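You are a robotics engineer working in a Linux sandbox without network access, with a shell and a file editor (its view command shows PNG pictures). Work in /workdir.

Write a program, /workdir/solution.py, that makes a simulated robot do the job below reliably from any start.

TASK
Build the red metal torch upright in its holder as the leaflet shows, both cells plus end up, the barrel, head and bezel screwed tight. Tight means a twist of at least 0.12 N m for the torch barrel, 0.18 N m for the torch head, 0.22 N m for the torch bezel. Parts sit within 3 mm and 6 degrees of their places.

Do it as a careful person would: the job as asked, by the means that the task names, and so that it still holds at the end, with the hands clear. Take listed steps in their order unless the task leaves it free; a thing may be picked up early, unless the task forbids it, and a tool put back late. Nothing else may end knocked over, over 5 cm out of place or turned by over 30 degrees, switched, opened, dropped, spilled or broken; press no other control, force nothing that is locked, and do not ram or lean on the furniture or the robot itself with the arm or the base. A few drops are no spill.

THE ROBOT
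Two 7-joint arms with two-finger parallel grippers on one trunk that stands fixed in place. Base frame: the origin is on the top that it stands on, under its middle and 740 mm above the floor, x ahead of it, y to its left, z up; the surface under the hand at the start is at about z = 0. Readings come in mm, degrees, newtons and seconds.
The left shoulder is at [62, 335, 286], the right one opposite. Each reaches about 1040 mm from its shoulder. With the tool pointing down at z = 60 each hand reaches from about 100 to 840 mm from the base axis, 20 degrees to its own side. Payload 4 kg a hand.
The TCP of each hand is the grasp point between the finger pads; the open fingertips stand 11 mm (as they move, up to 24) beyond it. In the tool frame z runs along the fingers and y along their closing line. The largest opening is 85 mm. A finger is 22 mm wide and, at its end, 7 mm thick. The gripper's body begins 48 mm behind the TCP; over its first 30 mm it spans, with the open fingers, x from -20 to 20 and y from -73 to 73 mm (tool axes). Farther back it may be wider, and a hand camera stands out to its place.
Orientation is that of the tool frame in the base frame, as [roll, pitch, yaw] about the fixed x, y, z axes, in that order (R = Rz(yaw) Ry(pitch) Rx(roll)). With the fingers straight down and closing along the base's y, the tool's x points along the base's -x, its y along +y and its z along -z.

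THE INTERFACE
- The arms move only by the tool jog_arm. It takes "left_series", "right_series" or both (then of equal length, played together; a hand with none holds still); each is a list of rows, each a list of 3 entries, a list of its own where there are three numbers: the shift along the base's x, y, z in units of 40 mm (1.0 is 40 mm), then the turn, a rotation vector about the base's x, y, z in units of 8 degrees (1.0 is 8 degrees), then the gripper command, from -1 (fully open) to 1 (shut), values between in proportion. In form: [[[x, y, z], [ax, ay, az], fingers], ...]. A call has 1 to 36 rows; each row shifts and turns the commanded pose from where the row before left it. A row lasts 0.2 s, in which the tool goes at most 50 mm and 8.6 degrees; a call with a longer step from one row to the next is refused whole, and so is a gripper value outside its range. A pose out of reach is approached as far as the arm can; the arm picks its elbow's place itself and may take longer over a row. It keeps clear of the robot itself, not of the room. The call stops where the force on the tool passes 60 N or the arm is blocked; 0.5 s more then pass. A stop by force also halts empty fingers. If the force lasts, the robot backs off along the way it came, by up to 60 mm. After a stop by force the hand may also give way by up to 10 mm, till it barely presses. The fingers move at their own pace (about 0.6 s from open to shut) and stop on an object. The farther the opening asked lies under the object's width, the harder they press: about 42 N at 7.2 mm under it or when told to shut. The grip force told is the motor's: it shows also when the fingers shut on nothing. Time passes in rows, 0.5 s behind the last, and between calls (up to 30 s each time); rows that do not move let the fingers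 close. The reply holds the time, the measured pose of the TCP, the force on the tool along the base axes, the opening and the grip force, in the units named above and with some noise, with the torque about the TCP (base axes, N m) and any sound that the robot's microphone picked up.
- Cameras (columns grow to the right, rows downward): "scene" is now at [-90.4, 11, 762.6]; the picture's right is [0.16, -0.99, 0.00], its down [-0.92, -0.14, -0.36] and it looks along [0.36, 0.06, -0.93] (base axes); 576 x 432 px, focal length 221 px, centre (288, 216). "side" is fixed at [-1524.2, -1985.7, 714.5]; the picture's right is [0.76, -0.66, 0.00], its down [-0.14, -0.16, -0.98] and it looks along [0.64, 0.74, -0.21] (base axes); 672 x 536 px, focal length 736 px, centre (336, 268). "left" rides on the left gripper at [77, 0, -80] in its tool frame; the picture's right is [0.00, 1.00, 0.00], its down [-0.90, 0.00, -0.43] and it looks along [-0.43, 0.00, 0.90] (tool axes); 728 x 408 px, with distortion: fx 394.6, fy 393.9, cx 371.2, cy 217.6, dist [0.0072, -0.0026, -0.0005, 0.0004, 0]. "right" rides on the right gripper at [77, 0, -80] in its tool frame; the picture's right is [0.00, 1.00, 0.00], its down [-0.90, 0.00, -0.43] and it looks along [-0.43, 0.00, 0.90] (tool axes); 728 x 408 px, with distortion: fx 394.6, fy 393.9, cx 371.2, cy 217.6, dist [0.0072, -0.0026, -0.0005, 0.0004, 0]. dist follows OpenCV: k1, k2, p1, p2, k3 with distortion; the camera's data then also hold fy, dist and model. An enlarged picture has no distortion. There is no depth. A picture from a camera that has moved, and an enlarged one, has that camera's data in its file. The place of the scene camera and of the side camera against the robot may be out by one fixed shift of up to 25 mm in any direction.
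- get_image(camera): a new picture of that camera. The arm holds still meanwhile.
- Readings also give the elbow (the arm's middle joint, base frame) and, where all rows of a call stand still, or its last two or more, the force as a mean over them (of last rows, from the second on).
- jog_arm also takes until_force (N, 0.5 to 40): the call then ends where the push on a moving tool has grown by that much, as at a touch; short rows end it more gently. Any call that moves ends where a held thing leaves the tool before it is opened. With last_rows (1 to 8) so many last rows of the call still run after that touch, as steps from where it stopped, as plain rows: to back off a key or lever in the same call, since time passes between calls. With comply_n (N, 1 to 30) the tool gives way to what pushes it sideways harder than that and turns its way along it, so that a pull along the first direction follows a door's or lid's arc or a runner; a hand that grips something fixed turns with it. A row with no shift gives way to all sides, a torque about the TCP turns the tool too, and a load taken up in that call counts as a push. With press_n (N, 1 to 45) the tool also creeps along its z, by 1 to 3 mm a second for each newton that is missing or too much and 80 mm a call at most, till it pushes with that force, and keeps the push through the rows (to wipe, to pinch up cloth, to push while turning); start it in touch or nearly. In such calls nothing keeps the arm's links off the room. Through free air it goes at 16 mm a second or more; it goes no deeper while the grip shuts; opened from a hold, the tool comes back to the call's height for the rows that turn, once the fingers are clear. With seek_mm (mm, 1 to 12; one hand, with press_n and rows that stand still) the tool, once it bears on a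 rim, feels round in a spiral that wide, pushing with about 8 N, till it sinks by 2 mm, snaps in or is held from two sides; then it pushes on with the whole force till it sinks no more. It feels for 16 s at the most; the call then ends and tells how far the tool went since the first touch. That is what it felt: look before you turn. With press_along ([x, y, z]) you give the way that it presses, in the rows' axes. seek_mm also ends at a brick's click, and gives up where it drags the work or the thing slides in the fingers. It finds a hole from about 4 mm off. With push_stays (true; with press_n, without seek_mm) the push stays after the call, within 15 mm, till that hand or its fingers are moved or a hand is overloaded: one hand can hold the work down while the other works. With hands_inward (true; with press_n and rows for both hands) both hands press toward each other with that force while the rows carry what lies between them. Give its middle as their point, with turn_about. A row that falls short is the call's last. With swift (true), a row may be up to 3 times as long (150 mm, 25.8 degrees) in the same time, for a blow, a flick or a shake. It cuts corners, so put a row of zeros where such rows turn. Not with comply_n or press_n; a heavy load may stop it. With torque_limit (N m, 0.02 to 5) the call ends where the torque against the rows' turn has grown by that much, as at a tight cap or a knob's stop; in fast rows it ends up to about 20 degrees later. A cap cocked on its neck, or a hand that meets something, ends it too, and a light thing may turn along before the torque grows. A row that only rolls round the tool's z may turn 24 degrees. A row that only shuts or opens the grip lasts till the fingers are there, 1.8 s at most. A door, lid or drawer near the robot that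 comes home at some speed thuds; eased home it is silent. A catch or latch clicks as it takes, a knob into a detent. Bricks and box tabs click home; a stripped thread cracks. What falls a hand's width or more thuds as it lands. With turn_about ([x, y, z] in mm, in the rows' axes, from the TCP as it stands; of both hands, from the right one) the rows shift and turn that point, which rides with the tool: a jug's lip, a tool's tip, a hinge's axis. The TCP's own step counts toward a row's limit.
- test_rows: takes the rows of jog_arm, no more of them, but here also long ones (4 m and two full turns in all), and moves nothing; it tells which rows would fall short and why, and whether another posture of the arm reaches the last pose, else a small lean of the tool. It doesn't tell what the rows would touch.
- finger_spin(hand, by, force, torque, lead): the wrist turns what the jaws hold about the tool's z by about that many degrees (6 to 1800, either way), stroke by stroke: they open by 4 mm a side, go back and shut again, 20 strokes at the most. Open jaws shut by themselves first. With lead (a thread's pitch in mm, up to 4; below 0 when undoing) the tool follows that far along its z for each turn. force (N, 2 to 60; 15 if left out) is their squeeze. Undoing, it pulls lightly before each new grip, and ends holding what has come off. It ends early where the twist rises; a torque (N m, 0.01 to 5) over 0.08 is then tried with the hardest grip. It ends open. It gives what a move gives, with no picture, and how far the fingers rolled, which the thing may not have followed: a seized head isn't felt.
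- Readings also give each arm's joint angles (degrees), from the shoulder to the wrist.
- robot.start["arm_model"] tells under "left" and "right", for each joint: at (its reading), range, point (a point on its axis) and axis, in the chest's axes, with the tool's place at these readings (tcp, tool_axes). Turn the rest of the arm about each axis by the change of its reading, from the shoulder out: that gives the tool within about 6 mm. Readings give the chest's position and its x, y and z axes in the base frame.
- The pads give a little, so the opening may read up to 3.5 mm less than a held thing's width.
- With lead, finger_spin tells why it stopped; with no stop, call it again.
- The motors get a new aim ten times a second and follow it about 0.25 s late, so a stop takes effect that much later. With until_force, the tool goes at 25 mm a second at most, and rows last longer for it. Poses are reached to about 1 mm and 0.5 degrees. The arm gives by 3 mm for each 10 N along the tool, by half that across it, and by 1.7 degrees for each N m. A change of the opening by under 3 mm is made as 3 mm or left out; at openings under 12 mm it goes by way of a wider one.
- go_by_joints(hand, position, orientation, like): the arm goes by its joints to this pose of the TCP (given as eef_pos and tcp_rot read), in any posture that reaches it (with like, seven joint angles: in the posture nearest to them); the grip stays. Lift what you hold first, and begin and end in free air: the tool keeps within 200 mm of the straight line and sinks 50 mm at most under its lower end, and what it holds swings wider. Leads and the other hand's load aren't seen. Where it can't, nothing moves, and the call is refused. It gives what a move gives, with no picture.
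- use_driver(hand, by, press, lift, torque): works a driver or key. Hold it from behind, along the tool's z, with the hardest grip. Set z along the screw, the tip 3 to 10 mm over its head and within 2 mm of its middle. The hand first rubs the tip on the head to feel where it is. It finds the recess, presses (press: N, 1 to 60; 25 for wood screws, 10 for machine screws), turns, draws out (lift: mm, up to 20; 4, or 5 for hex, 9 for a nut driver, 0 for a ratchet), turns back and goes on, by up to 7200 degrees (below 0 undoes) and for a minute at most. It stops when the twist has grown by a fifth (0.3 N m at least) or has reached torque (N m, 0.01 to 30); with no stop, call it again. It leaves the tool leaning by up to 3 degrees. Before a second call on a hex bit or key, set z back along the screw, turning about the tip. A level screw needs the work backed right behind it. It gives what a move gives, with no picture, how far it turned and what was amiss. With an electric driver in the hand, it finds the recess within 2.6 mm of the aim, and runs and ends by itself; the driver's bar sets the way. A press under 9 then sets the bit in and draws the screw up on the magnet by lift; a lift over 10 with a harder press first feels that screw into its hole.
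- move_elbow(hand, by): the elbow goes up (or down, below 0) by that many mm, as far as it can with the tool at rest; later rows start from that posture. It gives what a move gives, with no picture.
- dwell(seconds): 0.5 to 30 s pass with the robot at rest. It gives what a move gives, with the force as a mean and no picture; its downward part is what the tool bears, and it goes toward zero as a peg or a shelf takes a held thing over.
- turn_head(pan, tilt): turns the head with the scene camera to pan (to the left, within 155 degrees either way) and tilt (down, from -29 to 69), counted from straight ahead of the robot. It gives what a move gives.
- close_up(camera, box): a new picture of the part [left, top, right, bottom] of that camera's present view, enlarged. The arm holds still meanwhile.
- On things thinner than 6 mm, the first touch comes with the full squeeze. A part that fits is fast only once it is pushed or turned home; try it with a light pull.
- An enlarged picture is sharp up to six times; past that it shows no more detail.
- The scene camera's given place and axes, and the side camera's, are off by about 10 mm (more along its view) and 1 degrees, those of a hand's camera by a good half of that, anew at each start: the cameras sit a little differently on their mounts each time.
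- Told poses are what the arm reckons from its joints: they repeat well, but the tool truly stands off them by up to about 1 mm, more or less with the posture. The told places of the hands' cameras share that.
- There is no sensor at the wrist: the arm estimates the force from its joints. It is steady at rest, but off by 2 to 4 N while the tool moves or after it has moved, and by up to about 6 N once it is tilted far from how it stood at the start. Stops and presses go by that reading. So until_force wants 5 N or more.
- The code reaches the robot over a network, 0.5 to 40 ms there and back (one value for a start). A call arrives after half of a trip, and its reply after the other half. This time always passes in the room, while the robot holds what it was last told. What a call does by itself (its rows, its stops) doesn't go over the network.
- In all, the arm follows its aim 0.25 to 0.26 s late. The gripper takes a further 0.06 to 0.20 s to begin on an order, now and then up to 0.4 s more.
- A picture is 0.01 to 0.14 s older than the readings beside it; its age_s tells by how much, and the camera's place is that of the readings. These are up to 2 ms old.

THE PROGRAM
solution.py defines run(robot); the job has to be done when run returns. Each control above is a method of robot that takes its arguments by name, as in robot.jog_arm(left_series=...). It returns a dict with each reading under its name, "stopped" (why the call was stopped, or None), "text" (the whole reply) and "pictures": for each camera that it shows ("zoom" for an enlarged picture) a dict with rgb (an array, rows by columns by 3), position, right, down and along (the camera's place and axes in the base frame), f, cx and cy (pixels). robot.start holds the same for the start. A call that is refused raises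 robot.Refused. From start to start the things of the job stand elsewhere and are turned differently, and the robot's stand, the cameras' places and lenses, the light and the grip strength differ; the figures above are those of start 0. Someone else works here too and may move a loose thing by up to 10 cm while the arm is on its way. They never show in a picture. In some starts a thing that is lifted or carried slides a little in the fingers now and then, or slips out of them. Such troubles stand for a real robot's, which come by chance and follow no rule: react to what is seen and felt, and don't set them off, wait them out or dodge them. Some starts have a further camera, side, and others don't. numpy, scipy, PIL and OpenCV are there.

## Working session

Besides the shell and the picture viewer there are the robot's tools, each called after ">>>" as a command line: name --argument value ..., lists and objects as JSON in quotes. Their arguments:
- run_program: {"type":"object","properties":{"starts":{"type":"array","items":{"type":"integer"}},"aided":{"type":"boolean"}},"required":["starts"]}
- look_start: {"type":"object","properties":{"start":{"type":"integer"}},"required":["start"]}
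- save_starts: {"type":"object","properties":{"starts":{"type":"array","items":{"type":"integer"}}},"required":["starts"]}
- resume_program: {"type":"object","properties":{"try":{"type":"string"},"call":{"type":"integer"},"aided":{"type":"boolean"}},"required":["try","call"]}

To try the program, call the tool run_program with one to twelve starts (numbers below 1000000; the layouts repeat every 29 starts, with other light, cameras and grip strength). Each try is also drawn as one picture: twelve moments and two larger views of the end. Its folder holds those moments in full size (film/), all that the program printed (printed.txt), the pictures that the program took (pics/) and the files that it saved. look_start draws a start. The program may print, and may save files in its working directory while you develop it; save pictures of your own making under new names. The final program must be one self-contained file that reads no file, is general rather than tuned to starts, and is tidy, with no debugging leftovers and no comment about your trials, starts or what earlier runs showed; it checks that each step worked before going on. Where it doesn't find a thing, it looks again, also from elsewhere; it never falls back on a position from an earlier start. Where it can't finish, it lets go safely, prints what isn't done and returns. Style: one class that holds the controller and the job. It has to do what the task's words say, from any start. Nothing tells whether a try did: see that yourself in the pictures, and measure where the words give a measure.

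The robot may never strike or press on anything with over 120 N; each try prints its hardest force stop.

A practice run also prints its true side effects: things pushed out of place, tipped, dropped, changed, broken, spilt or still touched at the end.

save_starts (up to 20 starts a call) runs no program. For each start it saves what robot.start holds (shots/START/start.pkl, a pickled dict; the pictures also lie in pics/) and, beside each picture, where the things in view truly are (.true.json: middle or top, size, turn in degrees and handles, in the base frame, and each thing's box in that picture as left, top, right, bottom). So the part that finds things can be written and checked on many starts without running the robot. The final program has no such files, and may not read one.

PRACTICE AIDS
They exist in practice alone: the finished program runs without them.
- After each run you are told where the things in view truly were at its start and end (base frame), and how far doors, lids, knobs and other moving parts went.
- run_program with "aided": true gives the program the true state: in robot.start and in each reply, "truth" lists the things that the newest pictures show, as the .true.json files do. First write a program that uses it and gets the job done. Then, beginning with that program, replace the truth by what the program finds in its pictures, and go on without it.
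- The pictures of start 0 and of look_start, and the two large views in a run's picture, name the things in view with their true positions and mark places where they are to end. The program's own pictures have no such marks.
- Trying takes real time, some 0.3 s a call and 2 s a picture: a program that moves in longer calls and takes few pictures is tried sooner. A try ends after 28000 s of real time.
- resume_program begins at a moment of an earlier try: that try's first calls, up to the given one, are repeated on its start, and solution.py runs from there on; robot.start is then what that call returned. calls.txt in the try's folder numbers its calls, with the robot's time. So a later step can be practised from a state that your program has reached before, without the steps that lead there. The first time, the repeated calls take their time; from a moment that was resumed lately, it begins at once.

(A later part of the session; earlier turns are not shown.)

```bash
cd /workdir; cat dev/p4_ctl.py
```

```text
# ---------------------------------------------------------------- the job

class TorchJob:
    def __init__(self, robot):
        self.robot = robot
        self.state = robot.start
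        self.rng = np.random.default_rng(0)
        self.arms = {h: arm_from(robot.start["arm_model"][h], np.array(robot.start["chest position"])) for h in HANDS}
        self.opening = {h: 85.0 for h in HANDS}
        self.load = {h: None for h in HANDS}
        self.lens, self.correction = {}, {h: np.zeros(6) for h in HANDS}
        for hand in HANDS:
            lens, (p, R) = picture_from(robot.start["pictures"][hand]), self.pose(hand)
            lens.at, lens.axes = R.T @ (lens.at - p), R.T @ lens.axes
            self.lens[hand] = lens
        self.fixed = list(MAST)
        for arm in self.arms.values():
            x, y, z = arm.shoulder
            self.fixed += [cylinder((x, y, 0), (x, y, z), 48), cylinder((x - 36, y, 0), (x - 36, y, 110), 32)]
        self.room = None
        self.bulk = None
        self.views = []
        self.leaflets = []
        self.things = []
        self.stack = []
        self.tint = {}
        self.last_seen = {}
        self.holder = None
        self.setbacks = 0

    # ------------------------------------------------------------ readings and moves

    def call(self, control, **arguments):
        try:
            reply = getattr(self.robot, control)(**arguments)
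        except self.robot.Refused as refusal:
            raise Setback("%s was refused: %s" % (control, refusal))
        if "left_eef_pos" in reply:
            self.state = reply
        return reply

    def pose(self, hand):
        return (np.array(self.state[hand + "_eef_pos"], float),
                Rotation.from_euler("xyz", self.state[hand + "_tcp_rot"], degrees=True).as_matrix())

    def joints(self, hand):
        return np.array(self.state[hand + "_joint angles"], float)

    def width(self, hand):
        return float(self.state[hand + "_grip_width"])

    def jog(self, hand, steps, **options):
        """Plays (shift, turn) steps; returns why the arm stopped early, or None."""
        fingers = float(np.clip(1 - self.opening[hand] / 42.5, -1, 1))
        rows = [[[float(v) / 40 for v in shift], [float(v) / 8 for v in turn], fingers] for shift, turn in steps]
        for first in range(0, len(rows), 36):
            stopped = self.call("jog_arm", **{hand + "_series": rows[first:first + 36]}, **options)["stopped"]
            if stopped:
                return stopped
        return None

    def move(self, hand, p, R=None, step=20.0, **options):
        """A straight move of the TCP, in rows of at most step."""
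        at, frame = self.pose(hand)
        turn = Rotation.from_matrix((frame if R is None else R) @ frame.T).as_rotvec(degrees=True)
        n = int(max(1, np.ceil(np.linalg.norm(p - at) / step), np.ceil(np.linalg.norm(turn) / 6)))
        return self.jog(hand, [((p - at) / n, turn / n)] * n, **options)

    def set_fingers(self, hand, opening):
        self.opening[hand] = float(np.clip(opening, 0, 85))
        self.jog(hand, [(np.zeros(3), np.zeros(3))])

    # ------------------------------------------------------------ keeping clear

    def robot_balls(self, hand, q=None, width=None):
        """Balls (x, y, z, radius) that fill this arm and its hand."""
        p, R, points, _ = forward(self.arms[hand], self.joints(hand) if q is None else q)
        width = self.width(hand) if width is None else width
        tool, (centres, radii) = np.vstack([finger_balls(width), body_balls(width)]), link_balls(points)
        return np.vstack([np.c_[tool[:, :3] @ R[0].T + p, tool[:, 3]], np.c_[centres[0], radii]])

    def screens(self, hand, q=None, width=None):
        """Balls for all of the robot that may stand between this hand's camera (or the head's) and the bench."""
        balls = [np.c_[c[:3] + np.linspace(-1, 1, int(2.5 * c[6] / c[7]) + 2)[:, None] * max(c[6] - c[7] / 2, 0) * c[3:6],
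                       np.full(int(2.5 * c[6] / c[7]) + 2, 1.05 * c[7])] for c in self.fixed if c[7] < 100]
        for h in HANDS:
            own = self.robot_balls(h, q, width) if h == hand else self.robot_balls(h)
            balls.append(np.delete(own, len(finger_balls(0)), 0) if h == hand else own)
        return np.vstack(balls)

    def solids(self, skip=()):
        return [c for thing in self.things if not any(thing is s for s in skip) for c in thing_cylinders(thing)]

    def room_distance(self, points):
        """Distance to the walls and to the bulky things on the bench."""
        low, high = self.room
        walls = np.minimum(points[..., :2] - low, high - points[..., :2]).min(-1)
        if self.bulk is None:
            return np.minimum(walls, points[..., 2] - TALLEST)
        index = np.round((points - BENCH[0, 0]) / [CELL, CELL, 2 * CELL]).astype(int)
        index = np.clip(index, 0, np.array(self.bulk.shape) - 1)
        above = np.maximum(points[..., 2] - (self.bulk.shape[2] - 1) * 2 * CELL, 0)
        bulk = self.bulk[index[..., 0], index[..., 1], index[..., 2]] + above
        return np.min([walls, bulk] + [leaflet_distance(points, leaflet) + 3 for leaflet in self.leaflets], 0)

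    def clearance(self, hand, q, width, touch=(), load=None, other=PARKED, margin=0):
        """The room to spare round the arm in each posture (below 0: too close), with the other arm in its posture.

        The fingers may be at the things in touch; the hand and its load keep the margin besides."""
        spare = np.full(len(q), -1e3)
        good = ~np.isnan(q[:, 0])
        if not good.any():
            return spare
        p, R, points, _ = forward(self.arms[hand], q[good])

        def placed(balls):
            return np.float32(p[:, None] + balls[:, :3] @ R.transpose(0, 2, 1)), balls[:, 3]

        def gap(a, ra, b, rb):
            return (np.linalg.norm(a[:, :, None] - b[:, None], axis=-1) - ra[:, None] - rb).min((1, 2))

        (body, rb), (links, rl) = placed(body_balls(width)), link_balls(points)
        tips, rt = placed(finger_balls(width) if load is None else np.vstack([finger_balls(width), load]))
        other = self.robot_balls(OTHER[hand], other)[len(finger_balls(0)):]
        links, upper = np.float32(links), slice(0, 5)
        gaps = [gap(body, rb, links[:, upper], rl[upper]) - 15, gap(tips, rt, links[:, upper], rl[upper]) - 15,
                gap(body[:, [0, 8, 14]], rb[[0, 8, 14]], links[:, 7:12], rl[7:12]) - 20]
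        for centres, radii, reserve, solids, floor in ((tips, rt, 1 + margin, self.solids(touch), 50 if touch else 0),
                                                       (body, rb, 4 + margin, self.solids(), 0),
                                                       (links[:, 3:], rl[3:], 12, self.solids(), 0)):
            near = np.minimum(cylinder_distance(centres, solids), self.room_distance(centres) - 3)
            near = np.minimum(near, cylinder_distance(centres, self.fixed) - 10)
            gaps += [(np.minimum(near, centres[..., 2] + floor) - radii).min(1) - reserve,
                     gap(centres, radii, np.float32(other[None, :, :3]), other[:, 3]) - 25]
        spare[good] = np.min(gaps, 0)
        return spare

    def route(self, hand, goal):
        """Postures from the present one to the goal with clear straight lines in joint space between them."""
        arm, ends = self.arms[hand], np.array([self.joints(hand), goal])
        spare = functools.partial(self.clearance, hand, width=self.width(hand), load=self.load_balls(hand),
                                  other=self.joints(OTHER[hand]), margin=10)
        at_ends, weights = spare(ends), np.array([1, 1, 1, 1, 0.7, 0.7, 0.3])

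        def advance(a, b):
            """How far the arm gets from a toward b, and whether that is all the way."""
            line = np.linspace(a, b, int(np.abs((b - a) * weights).max() / 1.5) + 2)
            need = np.minimum(0, (at_ends - 2 + 0.25 * np.abs(line[:, None] - ends).max(2)).min(1))
            for first in range(0, len(line), 24):
                blocked = np.flatnonzero(spare(line[first:first + 24]) < need[first:first + 24])
                if len(blocked):
                    return line[max(first + blocked[0] - 3, 0)], False
            return b, True

        def grow(paths, target):
            nearest = min(paths, key=lambda path: np.linalg.norm((path[-1] - target) * weights))
            reached, whole = advance(nearest[-1], target)
            paths.append(nearest + [reached])
            return whole

        def aim(tries):
            shares = self.rng.random(7) if tries % 3 else self.rng.random()
            scatter = self.rng.normal(0, 8 + tries / 8, 7) - self.rng.random() * np.array([0, 25, 0, 20, 0, 0, 0])
            return np.clip(ends[0] + shares * (goal - ends[0]) + scatter, arm.low + 10, arm.high - 10)

        if advance(*ends)[1]:
            return [goal]
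        trees = [[[end]] for end in ends]
        p, R, _, _ = forward(arm, ends)
        for tree, raised in zip(trees, follow(arm, ends, p + 100 * UP, R, 6)):
            if not np.isnan(raised[0]):
                grow(tree, raised)
        for tries in range(500):
            grow(trees[tries % 2], aim(tries))
            if grow(trees[1 - tries % 2], trees[tries % 2][-1][-1]):
                break
        else:
            raise Setback("no clear way for the %s arm" % hand)
        path = trees[0][-1] + trees[1][-1][-2::-1]
        for _ in range(3):
            path = [q for a, b in zip(path, path[1:]) for q in np.linspace(a, b, 3, endpoint=False)] + [path[-1]]
            short, k = [path[0]], 0
            while k < len(path) - 1:
                k = next((n for n in range(len(path) - 1, k + 1, -1) if advance(path[k], path[n])[1]), k + 1)
                short.append(path[k])
            path = short[::-1]
        return path[-2::-1]

    def travel(self, hand, goal):
        """Takes the arm through free air to this posture, in pieces that are nearly straight for the tool too."""
        arm = self.arms[hand]
        if np.abs(goal - self.joints(hand)).max() < 0.5:
            return
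        for target in self.route(hand, goal):
            start = self.joints(hand)
            ends = forward(arm, np.linspace(start, target, 3))[0]
            pieces = int(np.sqrt(np.linalg.norm(ends[1] - (ends[0] + ends[2]) / 2) / 35)) + 1
            for q in np.linspace(start, target, pieces + 1)[1:]:
                p, R, _, _ = forward(arm, q)
                reply = self.call("go_by_joints", hand=hand, position=p[0].tolist(), like=q.tolist(),
                                  orientation=Rotation.from_matrix(R[0]).as_euler("xyz", degrees=True).tolist())
                if reply["stopped"]:
                    raise Setback("the %s arm was stopped: %s" % (hand, reply["stopped"]))

    def travel_to_any(self, hand, goals):
        """Travels to the first of these postures that can be reached; returns its index."""
        for index, goal in enumerate(goals[:5]):
            try:
                self.travel(hand, goal)
                return index
            except Setback as setback:
                print(setback)
                if self.load[hand] and not self.holding(hand):
                    raise
        raise Setback("the %s arm reaches none of the poses" % hand)

    def parked(self, hand):
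        return np.abs(self.joints(hand) - PARKED).max() < 10

    def park(self, hand):
        """Stands the arm up over its own base, above the other arm's work."""
        if not self.parked(hand):
            self.travel_to_any(hand, [PARKED + [0, lean, 0, 0, 0, 0, 0] for lean in (0, 6, -6)])

    def take_turn(self, hand):
        """Gives the bench to this hand."""
        self.park(OTHER[hand])

    # ------------------------------------------------------------ cameras

    def camera_at(self, hand, p, R):
        """The hand's camera with the tool at this pose."""
        lens = self.lens[hand]
        return shifted_camera(changed(lens, at=p + R @ lens.at, axes=R @ lens.axes), self.correction[hand])

    def corrected(self, picture):
        """The picture with the camera where it is now known to sit."""
        camera = shifted_camera(picture.told, self.correction[picture.hand])
        return changed(picture, at=camera.at, axes=camera.axes)

    def snap(self, hand, point=None, radius=None):
        """A picture from the hand's camera: all of its view, or enlarged round a point."""
        if point is None:
            shot = self.call("get_image", camera=hand)["pictures"][hand]
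        else:
            camera = self.camera_at(hand, *self.pose(hand))
            size = np.array(camera.rgb.shape[1::-1])
            half = size * np.clip(1.1 * camera.focal[1] * radius / ((point - camera.at) @ camera.axes[:, 2]) / size[1],
                                  1 / 12, 0.45)
            middle = np.clip(project(camera, point), half, size - half)
            box = np.r_[np.ceil(middle - half), np.floor(middle + half)].astype(int).tolist()
            shot = self.call("close_up", camera=hand, box=box)["pictures"]["zoom"]
        told = picture_from(shot)
        told = changed(told, hand=hand, screens=self.screens(hand))
        return self.corrected(changed(told, told=told))

    # ------------------------------------------------------------ the bench

    def find_room(self):
        """The arms keep over the bench or where the robot already stood, for walls may adjoin it."""
        self.call("turn_head", pan=0, tilt=69)
        mat = np.zeros(BENCH.shape[:2], bool)
        for shot in (self.robot.start["pictures"]["scene"], self.call("get_image", camera="scene")["pictures"]["scene"]):
            picture = picture_from(shot)
            pixels, t = project(picture, BENCH), tints(picture.rgb)
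            mat |= is_mat(sample(t - mat_tint(picture.rgb), pixels)) & in_frame(picture, pixels)
        self.stood = np.vstack([self.robot_balls(h) for h in HANDS] + [[*MAST[2][:3], 70]])
        self.set_room(mat, 15)

    def set_room(self, mat, doubt):
        seen = BENCH[cv2.morphologyEx(np.uint8(mat), cv2.MORPH_OPEN, disc(3)) > 0][:, :2]
        self.bench = np.percentile(seen, [0.3, 99.7], axis=0)
        low = np.minimum(self.bench[0] + doubt, (self.stood[:, :2] - self.stood[:, 3:]).min(0) - 16)
        high = np.maximum(self.bench[1] - doubt, (self.stood[:, :2] + self.stood[:, 3:]).max(0) + 16)
        self.room = (low, high)

    def lookouts(self, hand, heights=(430, 520), count=500):
        """Random clear postures from which the hand's camera looks down on the bench."""
        side = np.sign(self.arms[hand].shoulder[1])
        eye = np.c_[self.rng.uniform(-60, 480, count), side * self.rng.uniform(-150, 800, count),
                    self.rng.uniform(*heights, count)]
        R = tool_frame(self.rng.uniform(-180, 180, count), self.rng.uniform(5, 35, count))
        q = inverse(self.arms[hand], eye - R @ self.lens[hand].at, R, self.rng.normal(0, 12, count))
        return q[self.clearance(hand, q, 85, margin=12) > 3]

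    def cover(self, hand, spots, wanted, enough):
        """Yields pictures from lookouts, chosen one by one to show as much as possible of what is still wanted."""
        self.set_fingers(hand, 85)
        q = self.lookouts(hand)
        shown = np.zeros((len(q), len(spots)), bool)
        for k, (p, R) in enumerate(zip(*forward(self.arms[hand], q)[:2])):
            camera = self.camera_at(hand, p, R)
            steep = unit(camera.at - spots)[:, 2] > 0.8
            shown[k] = in_frame(camera, project(camera, spots), 25) & steep
            shown[k, shown[k]] = ~screened(camera.at, spots[shown[k]], self.screens(hand, q[k], 85) + [0, 0, 0, 8])
        while len(q):
            gain = shown @ wanted
            k = np.argmax(gain / (1 + np.abs(q - self.joints(hand)).max(1) / 500))
            if gain[k] < enough:
                return
            try:
                self.take_turn(hand)
                self.travel(hand, q[k])
            except Setback as setback:
                print(setback)
            else:
                wanted[shown[k]] *= 0.25
                yield self.snap(hand)
            q, shown = np.delete(q, k, 0), np.delete(shown, k, 0)

    def survey(self):
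        """Looks over the bench with both hands' cameras."""
        x, y = grid(np.arange(max(self.bench[0, 0], -80), min(self.bench[1, 0], 440), 30),
                    np.arange(max(self.bench[0, 1], -720), min(self.bench[1, 1], 820), 30))
        spots = np.c_[x, y, 0 * x]
        spots = spots[cylinder_distance(spots + 20 * UP, self.fixed) > 15]
        wanted = np.ones(len(spots))
        for hand in HANDS:
            own = np.sign(self.arms[hand].shoulder[1]) * spots[:, 1] > -30
            mine = wanted * own if hand == HANDS[0] else wanted
            for picture in self.cover(hand, spots, mine, 22):
                self.views.append(picture)
            wanted = np.where(own, mine, wanted)

    def take_stock(self):
        """Finds the leaflets, the parts and whatever else stands on the bench in the survey's pictures."""
        pictures = [self.corrected(picture) for picture in self.views]
        shown, bare, paper = np.array([bench_view(picture) for picture in pictures]).swapaxes(0, 1)
        self.set_room(bare.any(0), 0)
        count = np.maximum(shown.sum(0), 1)
        self.leaflets = [leaflet for leaflet in find_leaflets(bare.sum(0) / count, paper.sum(0) / count)
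                         if self.on_bench(leaflet.at + 40 * leaflet.R[:, 0], 0)]
        backs = [(leaflet.at + LEAFLET.deep * leaflet.R[:, 0])[:2] for leaflet in self.leaflets]
        self.bench = np.percentile(np.vstack([self.bench, *backs]), [0, 100], axis=0)
        self.things = []
        for thing in self.plausible(gather(pictures, AS_LAID_OUT)):
            if len(self.named(thing.name)) < 1 + (thing.name == "cell") and not self.taken(thing):
                self.things.append(thing)
        for thing in self.things:
            self.raise_onto_plate(thing)
        for hand in HANDS:
            tints_seen = [mat_tint(picture.rgb) for picture in pictures if picture.hand == hand]
            self.tint[hand] = np.median([tint for tint in tints_seen if tint is not None], 0)
        self.map_bulk(pictures, shown, bare)

    def raise_onto_plate(self, thing):
        """A part that stands over the plate of the holder or of the peg stands on it."""
        for plate in self.named("holder") + self.named("peg"):
            piece, offset = PIECES[plate.name][0], (thing.at - plate.at) @ plate.R
            if thing.name in GRIP_HEIGHT and upright(thing) and (
                    np.abs(offset[:2] / [1, piece.stretch]) < WIDTH[plate.name] / 2).all():
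                thing.at[2] = PLATE

    def on_bench(self, points, margin):
        return ((points[..., :2] > self.bench[0] + margin) & (points[..., :2] < self.bench[1] - margin)).all(-1)

    def named(self, name):
        return [thing for thing in self.things if thing.name == name]

    def plausible(self, things):
        return [thing for thing in things if thing.fit > 0.3 and self.on_bench(thing.at, 0)
                and cylinder_distance(on_axis(thing, 0.5), self.fixed) > 0
                and all(leaflet_distance(thing.at * [1, 1, 0], leaflet) > 0 for leaflet in self.leaflets)]

    def taken(self, thing):
        """Whether a known thing is already where this one seems to be. The barrel may be on the peg."""
        return any(apart(thing, other) < 22 and {thing.name, other.name} != {"barrel", "peg"} for other in self.things)

    def map_bulk(self, pictures, shown, bare):
        """Carves the room that other things take up: every ray that ends on the mat or on a known part is free."""
        free = np.zeros(BENCH.shape[:2] + (len(LEVELS) + 1,), bool)
        free[..., -1] = True
        known = np.vstack([filling(thing) for thing in self.things] + [[0, 0, -100, 0]]) + [0, 0, 0, 9]
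        for picture, seen, through in zip(pictures, shown, bare.copy()):
            through[seen] |= screened(picture.at, BENCH[seen], known)
            through = cv2.morphologyEx(np.uint8(through), cv2.MORPH_CLOSE, disc(1))
            eye = (picture.at - BENCH[0, 0])[1::-1] / CELL
            for k, z in enumerate(LEVELS[LEVELS < picture.at[2] - 60]):
                scale = 1 - z / picture.at[2]
                shrink = np.c_[scale * np.eye(2), (1 - scale) * eye]
                free[..., k] |= cv2.warpAffine(through, shrink, through.shape[::-1], flags=cv2.INTER_NEAREST) > 0
        foot = self.on_bench(BENCH, 12) & ~free[..., 0] & (cylinder_distance(BENCH + 20 * UP, self.fixed) > 25)
        mapped = np.zeros_like(foot)
        for leaflet in self.leaflets:
            back, along, _ = np.moveaxis((BENCH - leaflet.at) @ leaflet.R, -1, 0)
            mapped |= (back > -60) & (np.abs(along) < LEAFLET.half + np.where(back < 40, 50, 8))
        tall = cv2.dilate(cv2.morphologyEx(np.uint8(foot & ~mapped), cv2.MORPH_OPEN, disc(28 / CELL)), disc(40 / CELL))
        low = cv2.dilate(cv2.morphologyEx(np.uint8(foot & shown.any(0)), cv2.MORPH_OPEN, disc(12 / CELL)), disc(2))
        height = np.where(mapped, 0, np.maximum(tall * TALLEST, low * 60.0))
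        taken = ~free & (np.r_[LEVELS, TALLEST] < height[..., None])
        self.bulk = np.float32(ndimage.distance_transform_edt(~taken, (CELL, CELL, 2 * CELL))) - CELL

    def vantages(self, hand, point, radius, distance, tilts=(-5, 35), count=400):
        """Clear postures, nearest first, from which the hand's camera has a free view of a ball round the point."""
        lens, width = self.lens[hand], self.width(hand)
        R = tool_frame(self.rng.uniform(-180, 180, count), self.rng.uniform(*tilts, count))
        sight = unit(np.c_[self.rng.uniform(-0.25, 0.25, count), self.rng.uniform(-0.25, 0.1, count), np.ones(count)])
        reach = self.rng.uniform(*distance, count)[:, None]
        p = point - np.einsum("nij,nj->ni", R, lens.at + reach * sight @ lens.axes.T)
        q = inverse(self.arms[hand], p, R, self.rng.normal(0, 15, count))
        q = q[self.clearance(hand, q, width, load=self.load_balls(hand), margin=15) > 3]
        q = q[np.argsort(np.abs(q - self.joints(hand)).max(1))]
        return np.array([posture for posture in q if self.sees(hand, posture, width, point, radius)]).reshape(-1, 7)

    def sees(self, hand, q, width, point, radius):
        p, R, _, _ = forward(self.arms[hand], q)
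        camera = self.camera_at(hand, p[0], R[0])
        rim = point + radius * np.array([(0, 0), (1, 0), (0, 1), (-1, 0), (0, -1)]) @ camera.axes[:, :2].T
        return in_frame(camera, project(camera, rim), 8).all() and not screened(
            camera.at, rim, self.screens(hand, q, width)).any()
```

```bash
cd /workdir; cat dev/p5_man.py
```

```text
    # ------------------------------------------------------------ measuring

    def pictures_of(self, hand, thing, count):
        """Enlarged pictures of the thing from this many different sides."""
        self.take_turn(hand)
        middle, radius = on_axis(thing, 0.6), (45 if thing.name == "holder" else span(thing.name)) + 8
        pictures, taken = [], []
        for tilts, distance in (((0, 30), (170, 230)), ((-30, 0), (150, 220)), ((10, 45), (130, 190)),
                                ((-30, 10), (130, 180)), ((-10, 30), (130, 300)))[:count]:
            q = self.vantages(hand, middle, radius, distance, tilts, 700)
            if not len(q):
                q = self.vantages(hand, middle, radius, (130, 300), (-30, 50), 1500)
            p, R, _, _ = forward(self.arms[hand], q)
            sides = np.hstack([R[:, :, 1], 2 * unit(p + R @ self.lens[hand].at - middle)])
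            alike = (sides @ np.array(taken).T).max(1) if taken else 0
            order = np.argsort(alike + np.abs(q - self.joints(hand)).max(1) / 250)
            taken.append(sides[order[self.travel_to_any(hand, q[order])]])
            pictures.append(self.snap(hand, middle, radius + 10))
        return pictures

    def around(self, thing):
        """What may hide a part of the thing."""
        others = [other for other in self.things if other is not thing and np.linalg.norm(other.at - thing.at) < 200]
        return others + [self.held(hand) for hand in HANDS if self.load[hand]]

    def calibrate(self, hand, holder):
        """Finds how the hand's camera really sits, from views of the holder from all round it."""
        pictures, others = self.pictures_of(hand, holder, 5), self.around(holder)

        def fitted(correction, guess, search):
            return [fit_edges(shifted_camera(picture.told, correction), guess, [8, 8, 3, 0.3, 0.3, 5], search, others=others)
                    for picture in pictures]

        fits = max((fitted(np.r_[0, 0, back, 0, 0, 0], spun(holder, spin), 14)
                    for back in range(-28, 29, 7) for spin in (-6, 0, 6)), key=lambda fs: sum(f.fit for f in fs))
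        for search in (3, 1):
            sightings = [(picture.told, fit.match) for picture, fit in zip(pictures, fits) if fit.fit > 0.5]
            if len(sightings) < 3:
                raise Setback("the holder is not clear enough in the %s hand's pictures" % hand)
            self.correction[hand], found = adjust_views(holder, *doubts(holder, 10, 0.01, 0.01), sightings,
                                                        [5, 5, 9, 0.6, 0.6, 0.6])
            holder.at, holder.R = found.at, found.R
            fits = fitted(self.correction[hand], holder, search)
        log('cal fits', np.array([f.fit for f in fits]))

    def held(self, hand):
        return out_of_frame(*self.pose(hand), self.load[hand])

    def measure(self, hand, thing, search, doubt=(5, 0.6, 0.01)):
        """The thing's pose as an enlarged picture from here shows it."""
        picture, others = self.snap(hand, on_axis(thing, 0.7), span(thing.name) + search + 3), self.around(thing)
        seen = best_fit(picture, thing, doubt, search, others)
        seen.likeness = likeness(picture, seen, self.tint[hand], others)
        log('   measure', thing.name, seen.at - thing.at, 'lean %.1f fit %.2f like %.2f' % (lean_of(seen), seen.fit, seen.likeness))
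        keep(picture, [seen], others)
        return seen

    def study(self, thing, search=12):
        """The thing's pose, whatever its height and lean, from the hand that sees it from three sides."""
        for hand in sorted(HANDS, key=lambda h: self.parked(h) * 150 + abs(np.linalg.norm(self.arms[h].shoulder - thing.at) - 450)):
            try:
                pictures, others = self.pictures_of(hand, thing, 3), self.around(thing)
            except Setback as setback:
                print(setback)
                continue
            seen = joint_fit(pictures, thing, search, others)
            seen.likeness = np.mean([likeness(picture, seen, self.tint[hand], others) for picture in pictures])
            log('   study', thing.name, seen.at, seen.at - thing.at, 'lean %.1f fit %.2f like %.2f' % (lean_of(seen), seen.fit, seen.likeness), truth_of(self, thing.name))
            for picture in pictures: keep(picture, [seen], others)  # dev
            return seen
        raise Setback("no hand gets a good view of the %s" % thing.name)

    def confirm(self, thing):
        """Studies a loose thing and keeps it in mind at its true pose, or forgets it if it is not there."""
        seen = self.study(thing)
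        if convincing(seen):
            thing.at, thing.R, thing.studied = seen.at, seen.R, True
            if lean_of(seen) < 2.5:
                thing.R = Rotation.align_vectors(UP, seen.R[:, 2])[0].as_matrix() @ seen.R
        else:
            self.forget(thing)
        return convincing(seen)

    def loose_parts(self, name):
        return [thing for thing in self.named(name) if not any(thing is part for part in self.stack)]

    def forget(self, thing):
        self.things = [other for other in self.things if other is not thing]
        self.last_seen[thing.name] = on_axis(thing, 0.5)

    def look_round(self, picture, lost=None):
        """Notes the parts that the picture shows in new places. A lost part may lie any way up."""
        tall = [filling(thing) + [0, 0, 0, 4] for thing in self.things if on_axis(thing, 1)[2] > 70]
        picture = changed(picture, screens=np.vstack([picture.screens, *tall]))
        for thing in self.plausible(spot_things(picture, AS_LAID_OUT + [(lost, lie) for lie in (90, 180) if lost])):
            if thing.fit > 0.6 and thing.name in GRIP_HEIGHT and not self.taken(thing):
                log('   new place', thing.name, thing.at, lean_of(thing), thing.fit)
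                keep(picture, [thing])
                self.raise_onto_plate(thing)
                self.things.append(changed(thing, studied=False))

    def find(self, step):
        """A loose part for this step. If none is known, it is sought where it was last seen, on the torch and all over."""
        name = step.name

        def known():
            while self.loose_parts(name):
                thing = self.loose_parts(name)[0]
                if getattr(thing, "studied", upright(thing)) or self.confirm(thing):
                    return True
            return False

        for radius in (140, 320, 2000, 2000):
            if known():
                break
            spots = BENCH[::8, ::8].reshape(-1, 3)
            spots = spots[self.on_bench(spots, 10) & (cylinder_distance(spots + 20 * UP, self.fixed) > 15)]
            away = np.linalg.norm((spots - self.last_seen.get(name, self.holder.at))[:, :2], axis=1)
            spots, wanted = spots[away < radius], np.exp(-away[away < radius] / 400)
            if radius > 320:
                self.things.append(changed(self.seat(step, step.rest), studied=False))
            for hand in sorted(HANDS, key=lambda h: np.linalg.norm(self.arms[h].shoulder - spots.mean(0))):
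                pictures = self.cover(hand, spots, wanted, min(4, wanted.sum() / 12))
                while not known() and (picture := next(pictures, None)):
                    self.look_round(picture, name)
        if not known():
            raise Setback("the %s is nowhere to be seen" % name)
        return self.loose_parts(name)[0]

    # ------------------------------------------------------------ planning grips

    def descent_room(self, hand, q, low, R, hover, opening, touch, load):
        """The room to spare as the hand goes from each posture to hover above low, and then straight down."""
        arm = self.arms[hand]
        spare, over = np.full(len(q), 1e3), low + hover[:, None] * UP
        start = forward(arm, np.nan_to_num(q))[0]
        for p, carrying in ((over, load), (low, None), ((low + over) / 2, None), ((start + over) / 2, load),
                            ((3 * low + over) / 4, None), ((start + 3 * over) / 4, load)):
            q = follow(arm, np.where(spare[:, None] > 0, q, np.nan), p, R)
            spare = np.minimum(spare, self.clearance(hand, q, opening, touch, carrying))
        return spare

    def approaches(self, hand, grip, thing, hovers, opening, touch, look=True):
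        """Ways to bring the hand down to its grip on the thing, each from a posture that looks at it as well as may be."""
        arm = self.arms[hand]
        sides, swivel = grid(azimuths(thing, grip), (0, -25, 25, -50, 50, -75, 75))
        low, R = tool_poses(thing, grip, sides)
        fits = self.clearance(hand, inverse(arm, low, R, swivel), opening, touch) > -6
        fits = np.flatnonzero(np.isin(sides, sides[fits]))
        if not len(fits):
            return []
        index, hover = grid(fits, hovers)
        low, R, swivel = (values[index.astype(int)] for values in (low, R, swivel))
        load, heading = filling(into_frame(low[0], R[0], thing)), level_heading(R)
        high = low + (max(hovers) + 15) * UP
        eye = high + R @ self.lens[hand].at - on_axis(thing, 1 if upright(thing) else 0.5)
        lean = np.degrees(np.arctan2((R[:, :, 2] * heading).sum(1), -R[:, 2, 2]))
        back = (eye * heading).sum(1) - eye[:, 2] * np.tan(np.radians(np.clip(0, 12 - lean, 20 - lean)))
        for skimp in (0, 0.5, 1) if look else (0,):
            q = inverse(arm, high - look * (1 - skimp) * np.clip(back, -60, 80)[:, None] * heading, R, swivel)
            spare = self.clearance(hand, q, opening, touch[:1], load) - 4
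            k = np.flatnonzero(spare > 0)
            if len(k):
                spare[k] = np.minimum(spare[k], self.descent_room(hand, q[k], low[k], R[k], hover[k], opening, touch, load))
            if (spare > 0).any():
                break
        cost = (np.maximum(8 - spare, 0) * 4 + np.maximum(15 - joint_room(arm, q), 0) + np.abs(swivel) / 5 + 80 * skimp
                + (max(hovers) - hover) / 4 + self.rng.random(len(q)) * 5 * min(self.setbacks, 6))
        return [Record(q=q[k], low=low[k], R=R[k], cost=cost[k], hover=hover[k], opening=opening)
                for k in np.flatnonzero(spare > 0)]

    def plan_carry(self, thing, goals, touch=()):
        """The best hand, grip and approaches to take the thing to one of the goals, on what is in touch or on the bench."""
        best, width, lifts = None, across(thing), (60,) if thing.at[2] > 4 and upright(thing) else (60, 20)
        beside = [thing] + self.stack * int(apart(thing, self.holder) < 30)
        for grip in grips_on(thing):
            for hand in HANDS if best is None or grip.cost + 20 < best.cost else ():
                picks = next(filter(None, (self.approaches(hand, grip, thing, lifts, width + gap, beside)
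                                           for gap in (14, 7))), [])
                for goal in goals if picks else ():
                    hover = max([on_axis(t, 1)[2] - goal.at[2] for t in touch], default=25) + 12
                    puts = self.approaches(hand, grip, goal, [hover], width + 7, [thing, *touch], bool(touch))
                    for pick in picks if puts else ():
                        costs = [put.cost + np.abs(put.q - pick.q).max() / 8 for put in puts]
                        cost = (grip.cost + pick.cost + min(costs) + np.abs(pick.q - self.joints(hand)).max() / 12
                                + 3 * (width + 14 - pick.opening) + getattr(goal, "cost", 0))
                        if best is None or cost < best.cost:
                            best = Record(cost=cost, hand=hand, grip=grip, pick=pick, beside=beside, goal=goal,
                                          puts=[puts[k] for k in np.argsort(costs)])
                    if puts:
                        break
        return best

    def free_places(self, thing, room):
        """Places on the bench with this much room round them, well apart, the handiest for the work first."""
        places = BENCH[::4, ::4].reshape(-1, 3)
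        places = places[self.on_bench(places, room + 30) & (places[:, 0] > 0) & (places[:, 0] < 440)]
        near = np.minimum(cylinder_distance(places + 5 * UP, self.solids([thing]) + self.fixed),
                          self.room_distance(places + 5 * UP) - 25)
        shoulders = np.array([arm.shoulder[:2] for arm in self.arms.values()])
        awkward = [np.maximum(np.abs(np.linalg.norm(points[..., None, :2] - shoulders, axis=-1) - 460) - 120, 0)
                   for points in (places, self.holder.at)]
        cost = ((awkward[0] + awkward[1]).min(1) + np.linalg.norm(places - self.holder.at, axis=1) / 5
                - np.minimum(near, room + 40) + np.maximum(150 - cylinder_distance(places, self.fixed), 0))
        chosen = []
        for place in places[near > room][np.argsort(cost[near > room])]:
            if len(chosen) < 8 and all(np.linalg.norm(place - other) > 70 for other in chosen):
                chosen.append(place)
        return chosen

    def plan_halfway(self, thing, seat, touch):
        """A carry that leaves the thing on the bench where it is easier to take on from."""
        name, others = thing.name, self.things
        stands = [resting(name, 0, 0, place) for place in self.free_places(thing, RADIUS[name] + 25)]
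        try:
            self.things = [other for other in others if other is not thing]
            stands = [stand for stand in stands if self.plan_carry(stand, [seat], touch)][:4]
        finally:
            self.things = others
        plan = self.plan_carry(thing, stands)
        if plan is None and not upright(thing):
            lies = [resting(name, 90, spin, place) for place in self.free_places(thing, span(name) + 15)[:3]
                    for spin in range(0, 360, 45)]
            plan = self.plan_carry(thing, [lie for lie in lies if self.plan_carry(lie, stands[:2])][:6])
        return plan
```

```bash
cd /workdir; cat dev/p6_job.py
```

```text
    # ------------------------------------------------------------ taking and putting

    def settle(self, hand, p, R):
        """Moves straight to the pose and corrects what is left."""
        for _ in range(3):
            if self.move(hand, p, R, 15):
                raise Setback("the %s hand was stopped on its way" % hand)
            at, frame = self.pose(hand)
            if np.linalg.norm(at - p) < 0.3 and Rotation.from_matrix(R @ frame.T).magnitude() < 0.004:
                return

    def lower(self, hand, height, force=6.0, step=1.0):
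        """Goes straight down till the TCP is at this height or the hand meets something; returns whether it did."""
        for again in range(4):
            before = self.pose(hand)[0][2]
            n = int(np.ceil((before - height) / step))
            if n < 1 or not self.jog(hand, [((height - before) / n * UP, np.zeros(3))] * n, until_force=force):
                return False
            if (again and before - self.pose(hand)[0][2] < 1.5) or (self.load[hand] and not self.holding(hand)):
                break
            step = min(step, 1.0)
        return True

    def rise(self, hand, height):
        """Goes straight up till the TCP is at this height."""
        for _ in range(3):
            p = self.pose(hand)[0]
            if p[2] > height - 1 or not self.move(hand, np.r_[p[:2], height], step=12):
                return

    def load_balls(self, hand):
        return filling(self.load[hand]) if self.load[hand] else None

    def holding(self, hand):
        return self.width(hand) > self.opening[hand] + 1.5

    def close_in(self, hand, thing, grip, way, touch):
        """Looks at the thing from this approach and brings the open fingers down round it; returns that pose."""
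        self.take_turn(hand)
        self.set_fingers(hand, way.opening)
        self.travel(hand, way.q)
        seen = self.measure(hand, thing, 10 if upright(thing) else 4)
        self.look_round(self.snap(hand))
        if not convincing(seen):
            thing.studied = False
            raise Setback("the %s is not where it was" % thing.name)
        thing.at, thing.R = np.r_[seen.at[:2], thing.at[2]], seen.R
        places, frames = tool_poses(thing, grip, azimuths(thing, grip))
        k = np.argmax((frames * way.R).sum((1, 2)))
        if self.descent_room(hand, self.joints(hand)[None], places[[k]], frames[[k]], np.array([way.hover]),
                             way.opening, touch, None)[0] < -2:
            raise Setback("there is less room round the %s than it seemed" % thing.name)
        p, R = places[k], frames[k]
        self.settle(hand, p + way.hover * UP, R)
        seen = self.measure(hand, thing, 3)
        if not convincing(seen) or apart(seen, thing) > 3:
            thing.studied = False
            raise Setback("the %s has moved" % thing.name)
        if self.lower(hand, p[2], 8, 3) and self.pose(hand)[0][2] > p[2] + 2:
            self.rise(hand, p[2] + way.hover)
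            thing.studied = False
            raise Setback("the fingers met something on their way to the %s" % thing.name)
        self.settle(hand, p, R)
        return p, R

    def take(self, thing, plan):
        hand, way = plan.hand, plan.pick
        p, R = self.close_in(hand, thing, plan.grip, way, plan.beside)
        self.set_fingers(hand, grip_opening(thing.name))
        log('gripped', thing.name, rd(self, hand))
        if not WIDTH[thing.name] - 3.2 < self.width(hand) < across(thing) + 2:
            self.set_fingers(hand, way.opening)
            self.rise(hand, p[2] + way.hover)
            thing.studied = False
            raise Setback("the %s does not sit in the fingers as it should" % thing.name)
        self.forget(thing)
        self.load[hand] = changed(into_frame(p, R, thing), grip=plan.grip, width=self.width(hand), origin=thing)
        self.load[hand].image = self.view_load(hand, self.load[hand], 1.5)
        self.rise(hand, p[2] + way.hover)
        self.check_load(hand)

    def view_load(self, hand, expected, search):
        """The held part in the tool's frame as the camera shows it, sought that far from its expected pose."""
        p, R = self.pose(hand)
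        seen = out_of_frame(p, R, expected)
        picture = self.snap(hand, on_axis(seen, 0.7), min(span(seen.name), 60) + 8)
        for reach in (search, 0):
            seen = fit_edges(picture, seen, [1.5, 0.7, 1.5, 0.3, 1.5, 0.3], reach, R)
        keep(picture, [seen])
        seen = into_frame(p, R, seen)
        log('   in hand', seen.at - expected.at, Rotation.from_matrix(seen.R @ expected.R.T).as_rotvec(degrees=True), 'fit %.2f' % seen.fit, self.width(hand))
        return seen

    def slid(self, hand):
        """Whether the held part has slid in the fingers since it was gripped."""
        load = self.load[hand]
        seen = self.view_load(hand, load.image, 0)
        shift, sight = on_axis(seen, 1) - on_axis(load.image, 1), unit(on_axis(seen, 1) - self.lens[hand].at)
        return (abs(self.width(hand) - load.width) > 1.5 or seen.fit < 0.75 * load.image.fit
                or np.linalg.norm(np.cross(shift, sight)) > 2 or abs(shift @ sight) > 6)

    def check_load(self, hand):
        if not self.holding(hand):
            raise Setback("the %s has slipped out of the fingers" % self.load[hand].name)
        if self.slid(hand):
            raise Setback("the %s has slid in the fingers" % self.load[hand].name)

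    def aligned(self, hand, goal):
        """The tool pose nearest to the present one that has the held part at the goal."""
        R, local = self.pose(hand)[1], self.load[hand]
        spins = goal.R @ turns(UP, np.arange(0, 360, 60 if local.name == "cap" else 0.5)) @ local.R.T
        R = spins[np.argmax((spins * R).sum((1, 2)))]
        return goal.at - R @ local.at, R

    def let_go(self, hand, way, height):
        """Opens the fingers and rises to this height."""
        self.last_seen[self.load[hand].name] = on_axis(self.held(hand), 0.5)
        self.load[hand] = None
        self.set_fingers(hand, way.opening)
        self.rise(hand, height)

    def put_on_bench(self, hand, goal, ways, margin=6):
        """Sets the held part down by touch, from this margin above the goal."""
        way = ways[self.travel_to_any(hand, [way.q for way in ways])]
        if margin < 10:
            self.check_load(hand)
        p, R = self.aligned(hand, goal)
        self.settle(hand, p + max(way.hover, margin) * UP, R)
        self.lower(hand, p[2] + margin, 6, 3) or self.lower(hand, p[2] - 4)
        log('set down', goal.name, self.held(hand).at, rd(self, hand))
        if self.holding(hand):
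            self.things.insert(0, thing_at(goal.name, goal.at, goal.R))
        self.let_go(hand, way, p[2] + max(way.hover, 45))

    def aim(self, step, plan):
        """Brings the held part over the torch; returns that approach and the goal as the camera shows it from there."""
        hand, ways = plan.hand, plan.puts
        guide = next(part for part in self.stack if part.name == step.guide)
        for _ in range(3):
            way = ways[self.travel_to_any(hand, [way.q for way in ways])]
            self.check_load(hand)
            seen = self.measure(hand, guide, 3)
            if convincing(seen) and apart(seen, guide) < 4:
                return way, thing_at(step.name, np.r_[seen.at[:2], step.let_go], seen.R if step.name == "cap" else np.eye(3))
            ways = [other for other in ways if other.R[:, 1] @ way.R[:, 1] < 0.9] or ways
        self.doubt_top()
        raise Setback("the %s is not seen in its place" % guide.name)

    def put_in_place(self, step, plan):
        """Sets the held part on the torch and lets it go there; returns where it should then rest."""
        hand, (way, goal) = plan.hand, self.aim(step, plan)
        p, R = self.aligned(hand, goal)

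        def stuck(short):
            self.lower(hand, p[2] - 3)
            log('lowered', step.name, self.held(hand).at, rd(self, hand))
            return self.pose(hand)[0][2] > p[2] + short and self.holding(hand)

        try:
            self.settle(hand, p + way.hover * UP, R)
            self.check_load(hand)
            self.settle(hand, p + (way.hover - 8) * UP, R)
            if stuck(2.5):
                self.jog(hand, [(np.zeros(3), np.zeros(3))] * 3, press_n=8, seek_mm=3, press_along=[0, 0, -1])
                log('sought', note(_J.reply), self.held(hand).at, rd(self, hand))
                if stuck(12 if self.slid(hand) else 4.5):
                    raise Setback("the %s does not go into its place" % step.name)
            if step.name == "led":
                self.lower(hand, p[2] - 7, 12)
                log('pressed', self.held(hand).at, rd(self, hand))
        except Setback:
            self.rise(hand, p[2] + way.hover)
            raise
        self.let_go(hand, way, p[2] + way.hover)
        part = changed(goal, at=np.r_[goal.at[:2], step.rest], studied=False)
        self.things.insert(0, part)
        self.travel(hand, way.q)
        return part

    def press_level(self, part):
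        """Presses the high side of a part that is wedged askew in the torch, with an edge of the shut fingertips."""
        spot = changed(part, at=on_axis(part, 0.85) - 10 * unit(part.R[:, 2] * [1, 1, 0]), R=np.eye(3))
        for tilt, hand in ((tilt, hand) for tilt in (24, 12, 36, -24, 48) for hand in sorted(HANDS, key=self.parked)):
            edge = Record(tilt=tilt, pad=np.array([-11 * np.sign(tilt), 0, tip_length(0)]), height=0)
            ways = sorted(self.approaches(hand, edge, spot, [20], 0, self.stack + [part], False),
                          key=lambda way: way.cost + np.abs(way.q - self.joints(hand)).max() / 8)
            if ways:
                self.take_turn(hand)
                self.set_fingers(hand, 0)
                way = ways[self.travel_to_any(hand, [way.q for way in ways])]
                self.settle(hand, way.low + 10 * UP, way.R)
                self.lower(hand, way.low[2] - 10, 12)
                log('levelled', rd(self, hand), way.low, truth_of(self, part.name))
                self.rise(hand, way.low[2] + 35)
                part.studied = False
                return self.set_fingers(hand, 60)
        raise Setback("no hand has room to press the %s level" % part.name)

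    def free_hand(self, hand):
        """Sets down what the hand still holds, where there is room."""
        load, held = self.load[hand], self.held(hand)
        if not self.holding(hand):
            self.last_seen[load.name], self.load[hand] = on_axis(held, 0.5), None
            return
        places = sorted(self.free_places(held, span(load.name) + 20), key=lambda place: np.linalg.norm(place - held.at))
        goals = [resting(load.name, 0, 0, place) for place in places] + [load.origin]
        goals += [resting(load.name, 90, spin, place) for place in places for spin in range(0, 360, 45)]
        for goal in goals:
            ways = self.approaches(hand, load.grip, goal, [45], across(load.origin) + 7, [goal], False)
            if ways and apart(goal, self.holder) > 30:
                ways.sort(key=lambda way: way.cost + np.abs(way.q - self.joints(hand)).max() / 8)
                return self.put_on_bench(hand, goal, ways, 35)
        raise Setback("there is no room to set the %s down" % load.name)

    def free_hands(self):
        for hand in HANDS:
            if self.load[hand]:
                self.free_hand(hand)

    # ------------------------------------------------------------ screwing

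    def swing(self, hand, q, thing, sign, opening):
        """How far the hand can swing round the upright thing from each posture, against the clock if sign is 1."""
        arm, angle = self.arms[hand], np.zeros(len(q))
        p, R, _, _ = forward(arm, np.nan_to_num(q))
        for turn in turns(UP, sign * np.arange(10, 130, 10)):
            onward = follow(arm, q, thing.at + (p - thing.at) @ turn.T, turn @ R)
            clear = (self.clearance(hand, onward, opening, self.stack) > 0) & (np.abs(onward - q).max(1) < 25)
            q, angle = np.where(clear[:, None], onward, np.nan), angle + 10 * clear
        return angle

    def plan_strokes(self, thing):
        """The hand, grip and approach that leave most room to turn the thing."""
        plans, opening = [], WIDTH[thing.name] + 9
        for grip in turning_grips(thing.name):
            for hand in HANDS if not plans or grip.cost < min(plan.cost for plan in plans) else ():
                ways = self.approaches(hand, grip, thing, [30], opening, self.stack[::-1])
                if ways:
                    q, low, R = (np.array([getattr(way, field) for way in ways]) for field in ("q", "low", "R"))
                    q = follow(self.arms[hand], q, low, R, 6)
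                    room = np.minimum(sum(self.swing(hand, q, thing, sign, opening) for sign in (1, -1)), 180)
                    plans += [Record(hand=hand, grip=grip, way=way, room=angle, cost=grip.cost + way.cost + 6000 / angle - 33
                                     + np.abs(way.q - self.joints(hand)).max() / 12)
                              for way, angle in zip(ways, room) if angle >= 20]
        if not plans:
            raise Setback("no hand has room to turn the %s" % thing.name)
        return min(plans, key=lambda plan: plan.cost)

    def turn_round(self, hand, thing, angle, lead=0.0, **options):
        """Turns the hand about the thing's axis, against the clock for a positive angle; returns how far it came."""
        (p, R), n = self.pose(hand), int(np.ceil(abs(angle) / 8))
        self.jog(hand, [(lead * angle / 360 / n * UP, angle / n * UP)] * n if n else [],
                 turn_about=((thing.at - p) * [1, 1, 0]).tolist(), **options)
        return Rotation.from_matrix(self.pose(hand)[1] @ R.T).as_rotvec(degrees=True)[2]

    def stroke(self, plan, part, offset, R, angle, twist):
        """Turns the part on by up to this angle, gripped as at this offset and turn; returns whether the twist ended it."""
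        hand, opening = plan.hand, plan.way.opening
        back, ahead = (self.swing(hand, self.joints(hand)[None], part, sign, opening)[0] for sign in (1, -1))
        if back + ahead < 20:
            raise Setback("the arm has no room left to turn the %s" % part.name)
        angle = min(back + ahead, angle)
        self.turn_round(hand, part, min(back, max(angle - min(ahead, 120 if part.turned else 60), 0)))
        frames = turns(UP, np.arange(360)) @ R
        turn = frames[np.argmax((frames * self.pose(hand)[1]).sum((1, 2)))] @ R.T
        self.settle(hand, part.at + turn @ offset, turn @ R)
        self.set_fingers(hand, 0)
        shut = rd(self, hand)  # dev
        if abs(self.width(hand) - WIDTH[part.name]) > 3.2:
            raise Setback("the %s does not sit in the fingers as it should" % part.name)
        before = min(part.turned, THREAD)
        part.turned -= self.turn_round(hand, part, -angle, LEAD * (before < THREAD), torque_limit=twist)
        part.at = part.at - (min(part.turned, THREAD) - before) * LEAD / 360 * UP
        stiff = "torque" in (self.state["stopped"] or "")
        held = rd(self, hand), self.state['stopped']  # dev
        self.set_fingers(hand, opening)
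        log('stroke', back, angle, part.turned, stiff, shut[-14:], held, 'REL', thread_truth(self, part))
        return stiff

    def screw(self, part):
        """Turns the part down its thread till a twist well over what makes it tight has twice stopped the hand.

        Firm strokes with fresh grips then draw it up as far as the pads will take it."""
        plan = self.plan_strokes(part)
        log('strokes', plan.hand, plan.grip.tilt, plan.room, plan.cost, 'REL', thread_truth(self, part))
        try:
            p, R = self.close_in(plan.hand, part, plan.grip, plan.way, self.stack)
        except Setback:
            self.doubt_top()
            raise
        stroke = functools.partial(self.stroke, plan, part, p - part.at, R)
        ends, limit = [], max(part.turned, THREAD) + 240
        try:
            while sum(ends[-3:]) < (2 if part.turned > THREAD + 15 else 3):
                if part.turned > limit:
                    raise Setback("the %s does not get tight" % part.name)
                left = THREAD - 10 - part.turned
                ends.append(stroke(np.clip(left, 40, 120), part.twist + (0.3 if left > 30 else 0.2)))
            for _ in range(5):
                stroke(50, FIRM)
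        finally:
            self.set_fingers(plan.hand, plan.way.opening)
            self.rise(plan.hand, p[2] + plan.way.hover)
        self.travel(plan.hand, plan.way.q)
        rest = next(step.rest for step in STEPS if step.name == part.name)
        home = self.seat(part, rest - THREAD * LEAD / 360)
        seen = self.measure(plan.hand, part, 1.5, (1, 3, 3))
        log('home?', seen.at - home.at, lean_of(seen))
        if not (convincing(seen) and sits_at(seen, home)):
            seen = self.study(part, 6)
            if not (convincing(seen) and sits_at(seen, home)):
                raise Setback("the %s is tight but not seen down in its place" % part.name)
        part.at, part.twist = home.at, 0

    # ------------------------------------------------------------ the job

    def seat(self, step, height):
        return thing_at(step.name, self.holder.at + height * UP, self.holder.R)

    def doubt_top(self):
        """Counts the top part of the torch as loose again, to be studied, unless it is screwed on."""
        if self.stack[-1] is not self.holder and not self.stack[-1].turned:
            self.stack.pop().studied = False

    def make_room(self, thing):
        """Clears a loose part that stands near this one or near the holder out of the way."""
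        def gap(other):
            return min(apart(other, thing), apart(other, self.holder))

        near = [other for name in GRIP_HEIGHT for other in self.loose_parts(name) if other is not thing]
        for other in sorted((other for other in near if gap(other) < 130), key=gap):
            if not self.confirm(other):
                return
            places = [resting(other.name, 0, 0, place) for place in self.free_places(other, RADIUS[other.name] + 25)]
            plan = self.plan_carry(other, [place for place in places if gap(place) > 130])
            if plan:
                self.take(other, plan)
                return self.put_on_bench(plan.hand, plan.goal, plan.puts)
        thing.studied = False
        raise Setback("no hand can take the %s to its place" % thing.name)

    def advance(self, step):
        """Brings the step's part one move nearer to its place, and adds it to the torch once it is seen there."""
        thing, seat = self.find(step), self.seat(step, step.let_go)
        if not sits_at(thing, self.seat(step, step.rest)):
            if step.name == "led" and apart(thing, seat) < 4 and abs(thing.at[2] - seat.at[2]) < 3.5 and upright(thing):
                return self.press_level(thing)
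            plan = self.plan_carry(thing, [seat], self.stack) if upright(thing) else None
            plan = plan or self.plan_halfway(thing, seat, self.stack)
            if plan is None:
                return self.make_room(thing)
            log('plan', step.name, plan.hand, plan.grip.tilt, plan.grip.height, plan.cost, 'seat' if plan.goal is seat else plan.goal.at)
            self.take(thing, plan)
            if plan.goal is not seat:
                return self.put_on_bench(plan.hand, plan.goal, plan.puts)
            thing = self.put_in_place(step, plan)
            seen = self.measure(plan.hand, thing, 1.5, (1, 3, 3))
            log('in place?', step.name, seen.at - thing.at, truth_of(self, step.name))
            if not (convincing(seen) and sits_at(seen, thing)):
                if step.name == "cell" and not convincing(seen) and len(self.loose_parts("cell")) > 1:
                    self.forget(thing)
                return
        thing.at, thing.R = self.holder.at + step.rest * UP, self.holder.R
        thing.twist, thing.turned = step.twist, 0
        self.stack.append(thing)

    def begin(self):
        self.find_room()
        for hand in HANDS:
            self.rise(hand, self.pose(hand)[0][2] + 90)

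    def find_holder(self):
        """Looks over the bench, and finds by the holder how the hands' cameras sit."""
        self.survey()
        self.take_stock()
        if not self.named("holder"):
            raise Setback("the holder is nowhere to be seen")
        holder = self.named("holder")[0]
        for hand in HANDS[::-1]:
            self.calibrate(hand, holder)
            log('calibrated', hand, self.correction[hand], holder.at)
        self.take_stock()
        self.holder = changed(holder, twist=0, turned=0)
        self.things = [thing for thing in self.things if thing.name != "holder"] + [self.holder]
        self.stack = [self.holder]

    def to_do(self):
        """What is not done yet."""
        jobs = ["screwing the %s tight" % part.name for part in self.stack if part.twist]
        return jobs + ["fitting the " + step.name for step in STEPS[max(len(self.stack) - 1, 0):]]

    def work(self):
        """Does the next thing that is to be done, again and again; gives up after too many tries without headway."""
        tries, best = 0, -1
        while self.to_do() and tries < TRIES:
            try:
                self.free_hands()
                if not self.stack:
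                    self.find_holder()
                elif self.stack[-1].twist:
                    self.screw(self.stack[-1])
                else:
                    self.advance(STEPS[len(self.stack) - 1])
            except Setback as setback:
                print(setback)
                self.setbacks += 1
            tries, headway = tries + 1, sum(1 + (not part.twist) + min(part.turned / THREAD, 1) for part in self.stack)
            if headway > best:
                tries, best, self.setbacks = 0, headway, 0
            checkpoint(self, '%d' % _J.calls)

    def withdraw(self):
        """Sets down what is held and takes the hands away from the work."""
        for action in [self.free_hands] * 3 + [functools.partial(self.park, hand) for hand in HANDS]:
            try:
                action()
            except Setback as setback:
                print(setback)
```

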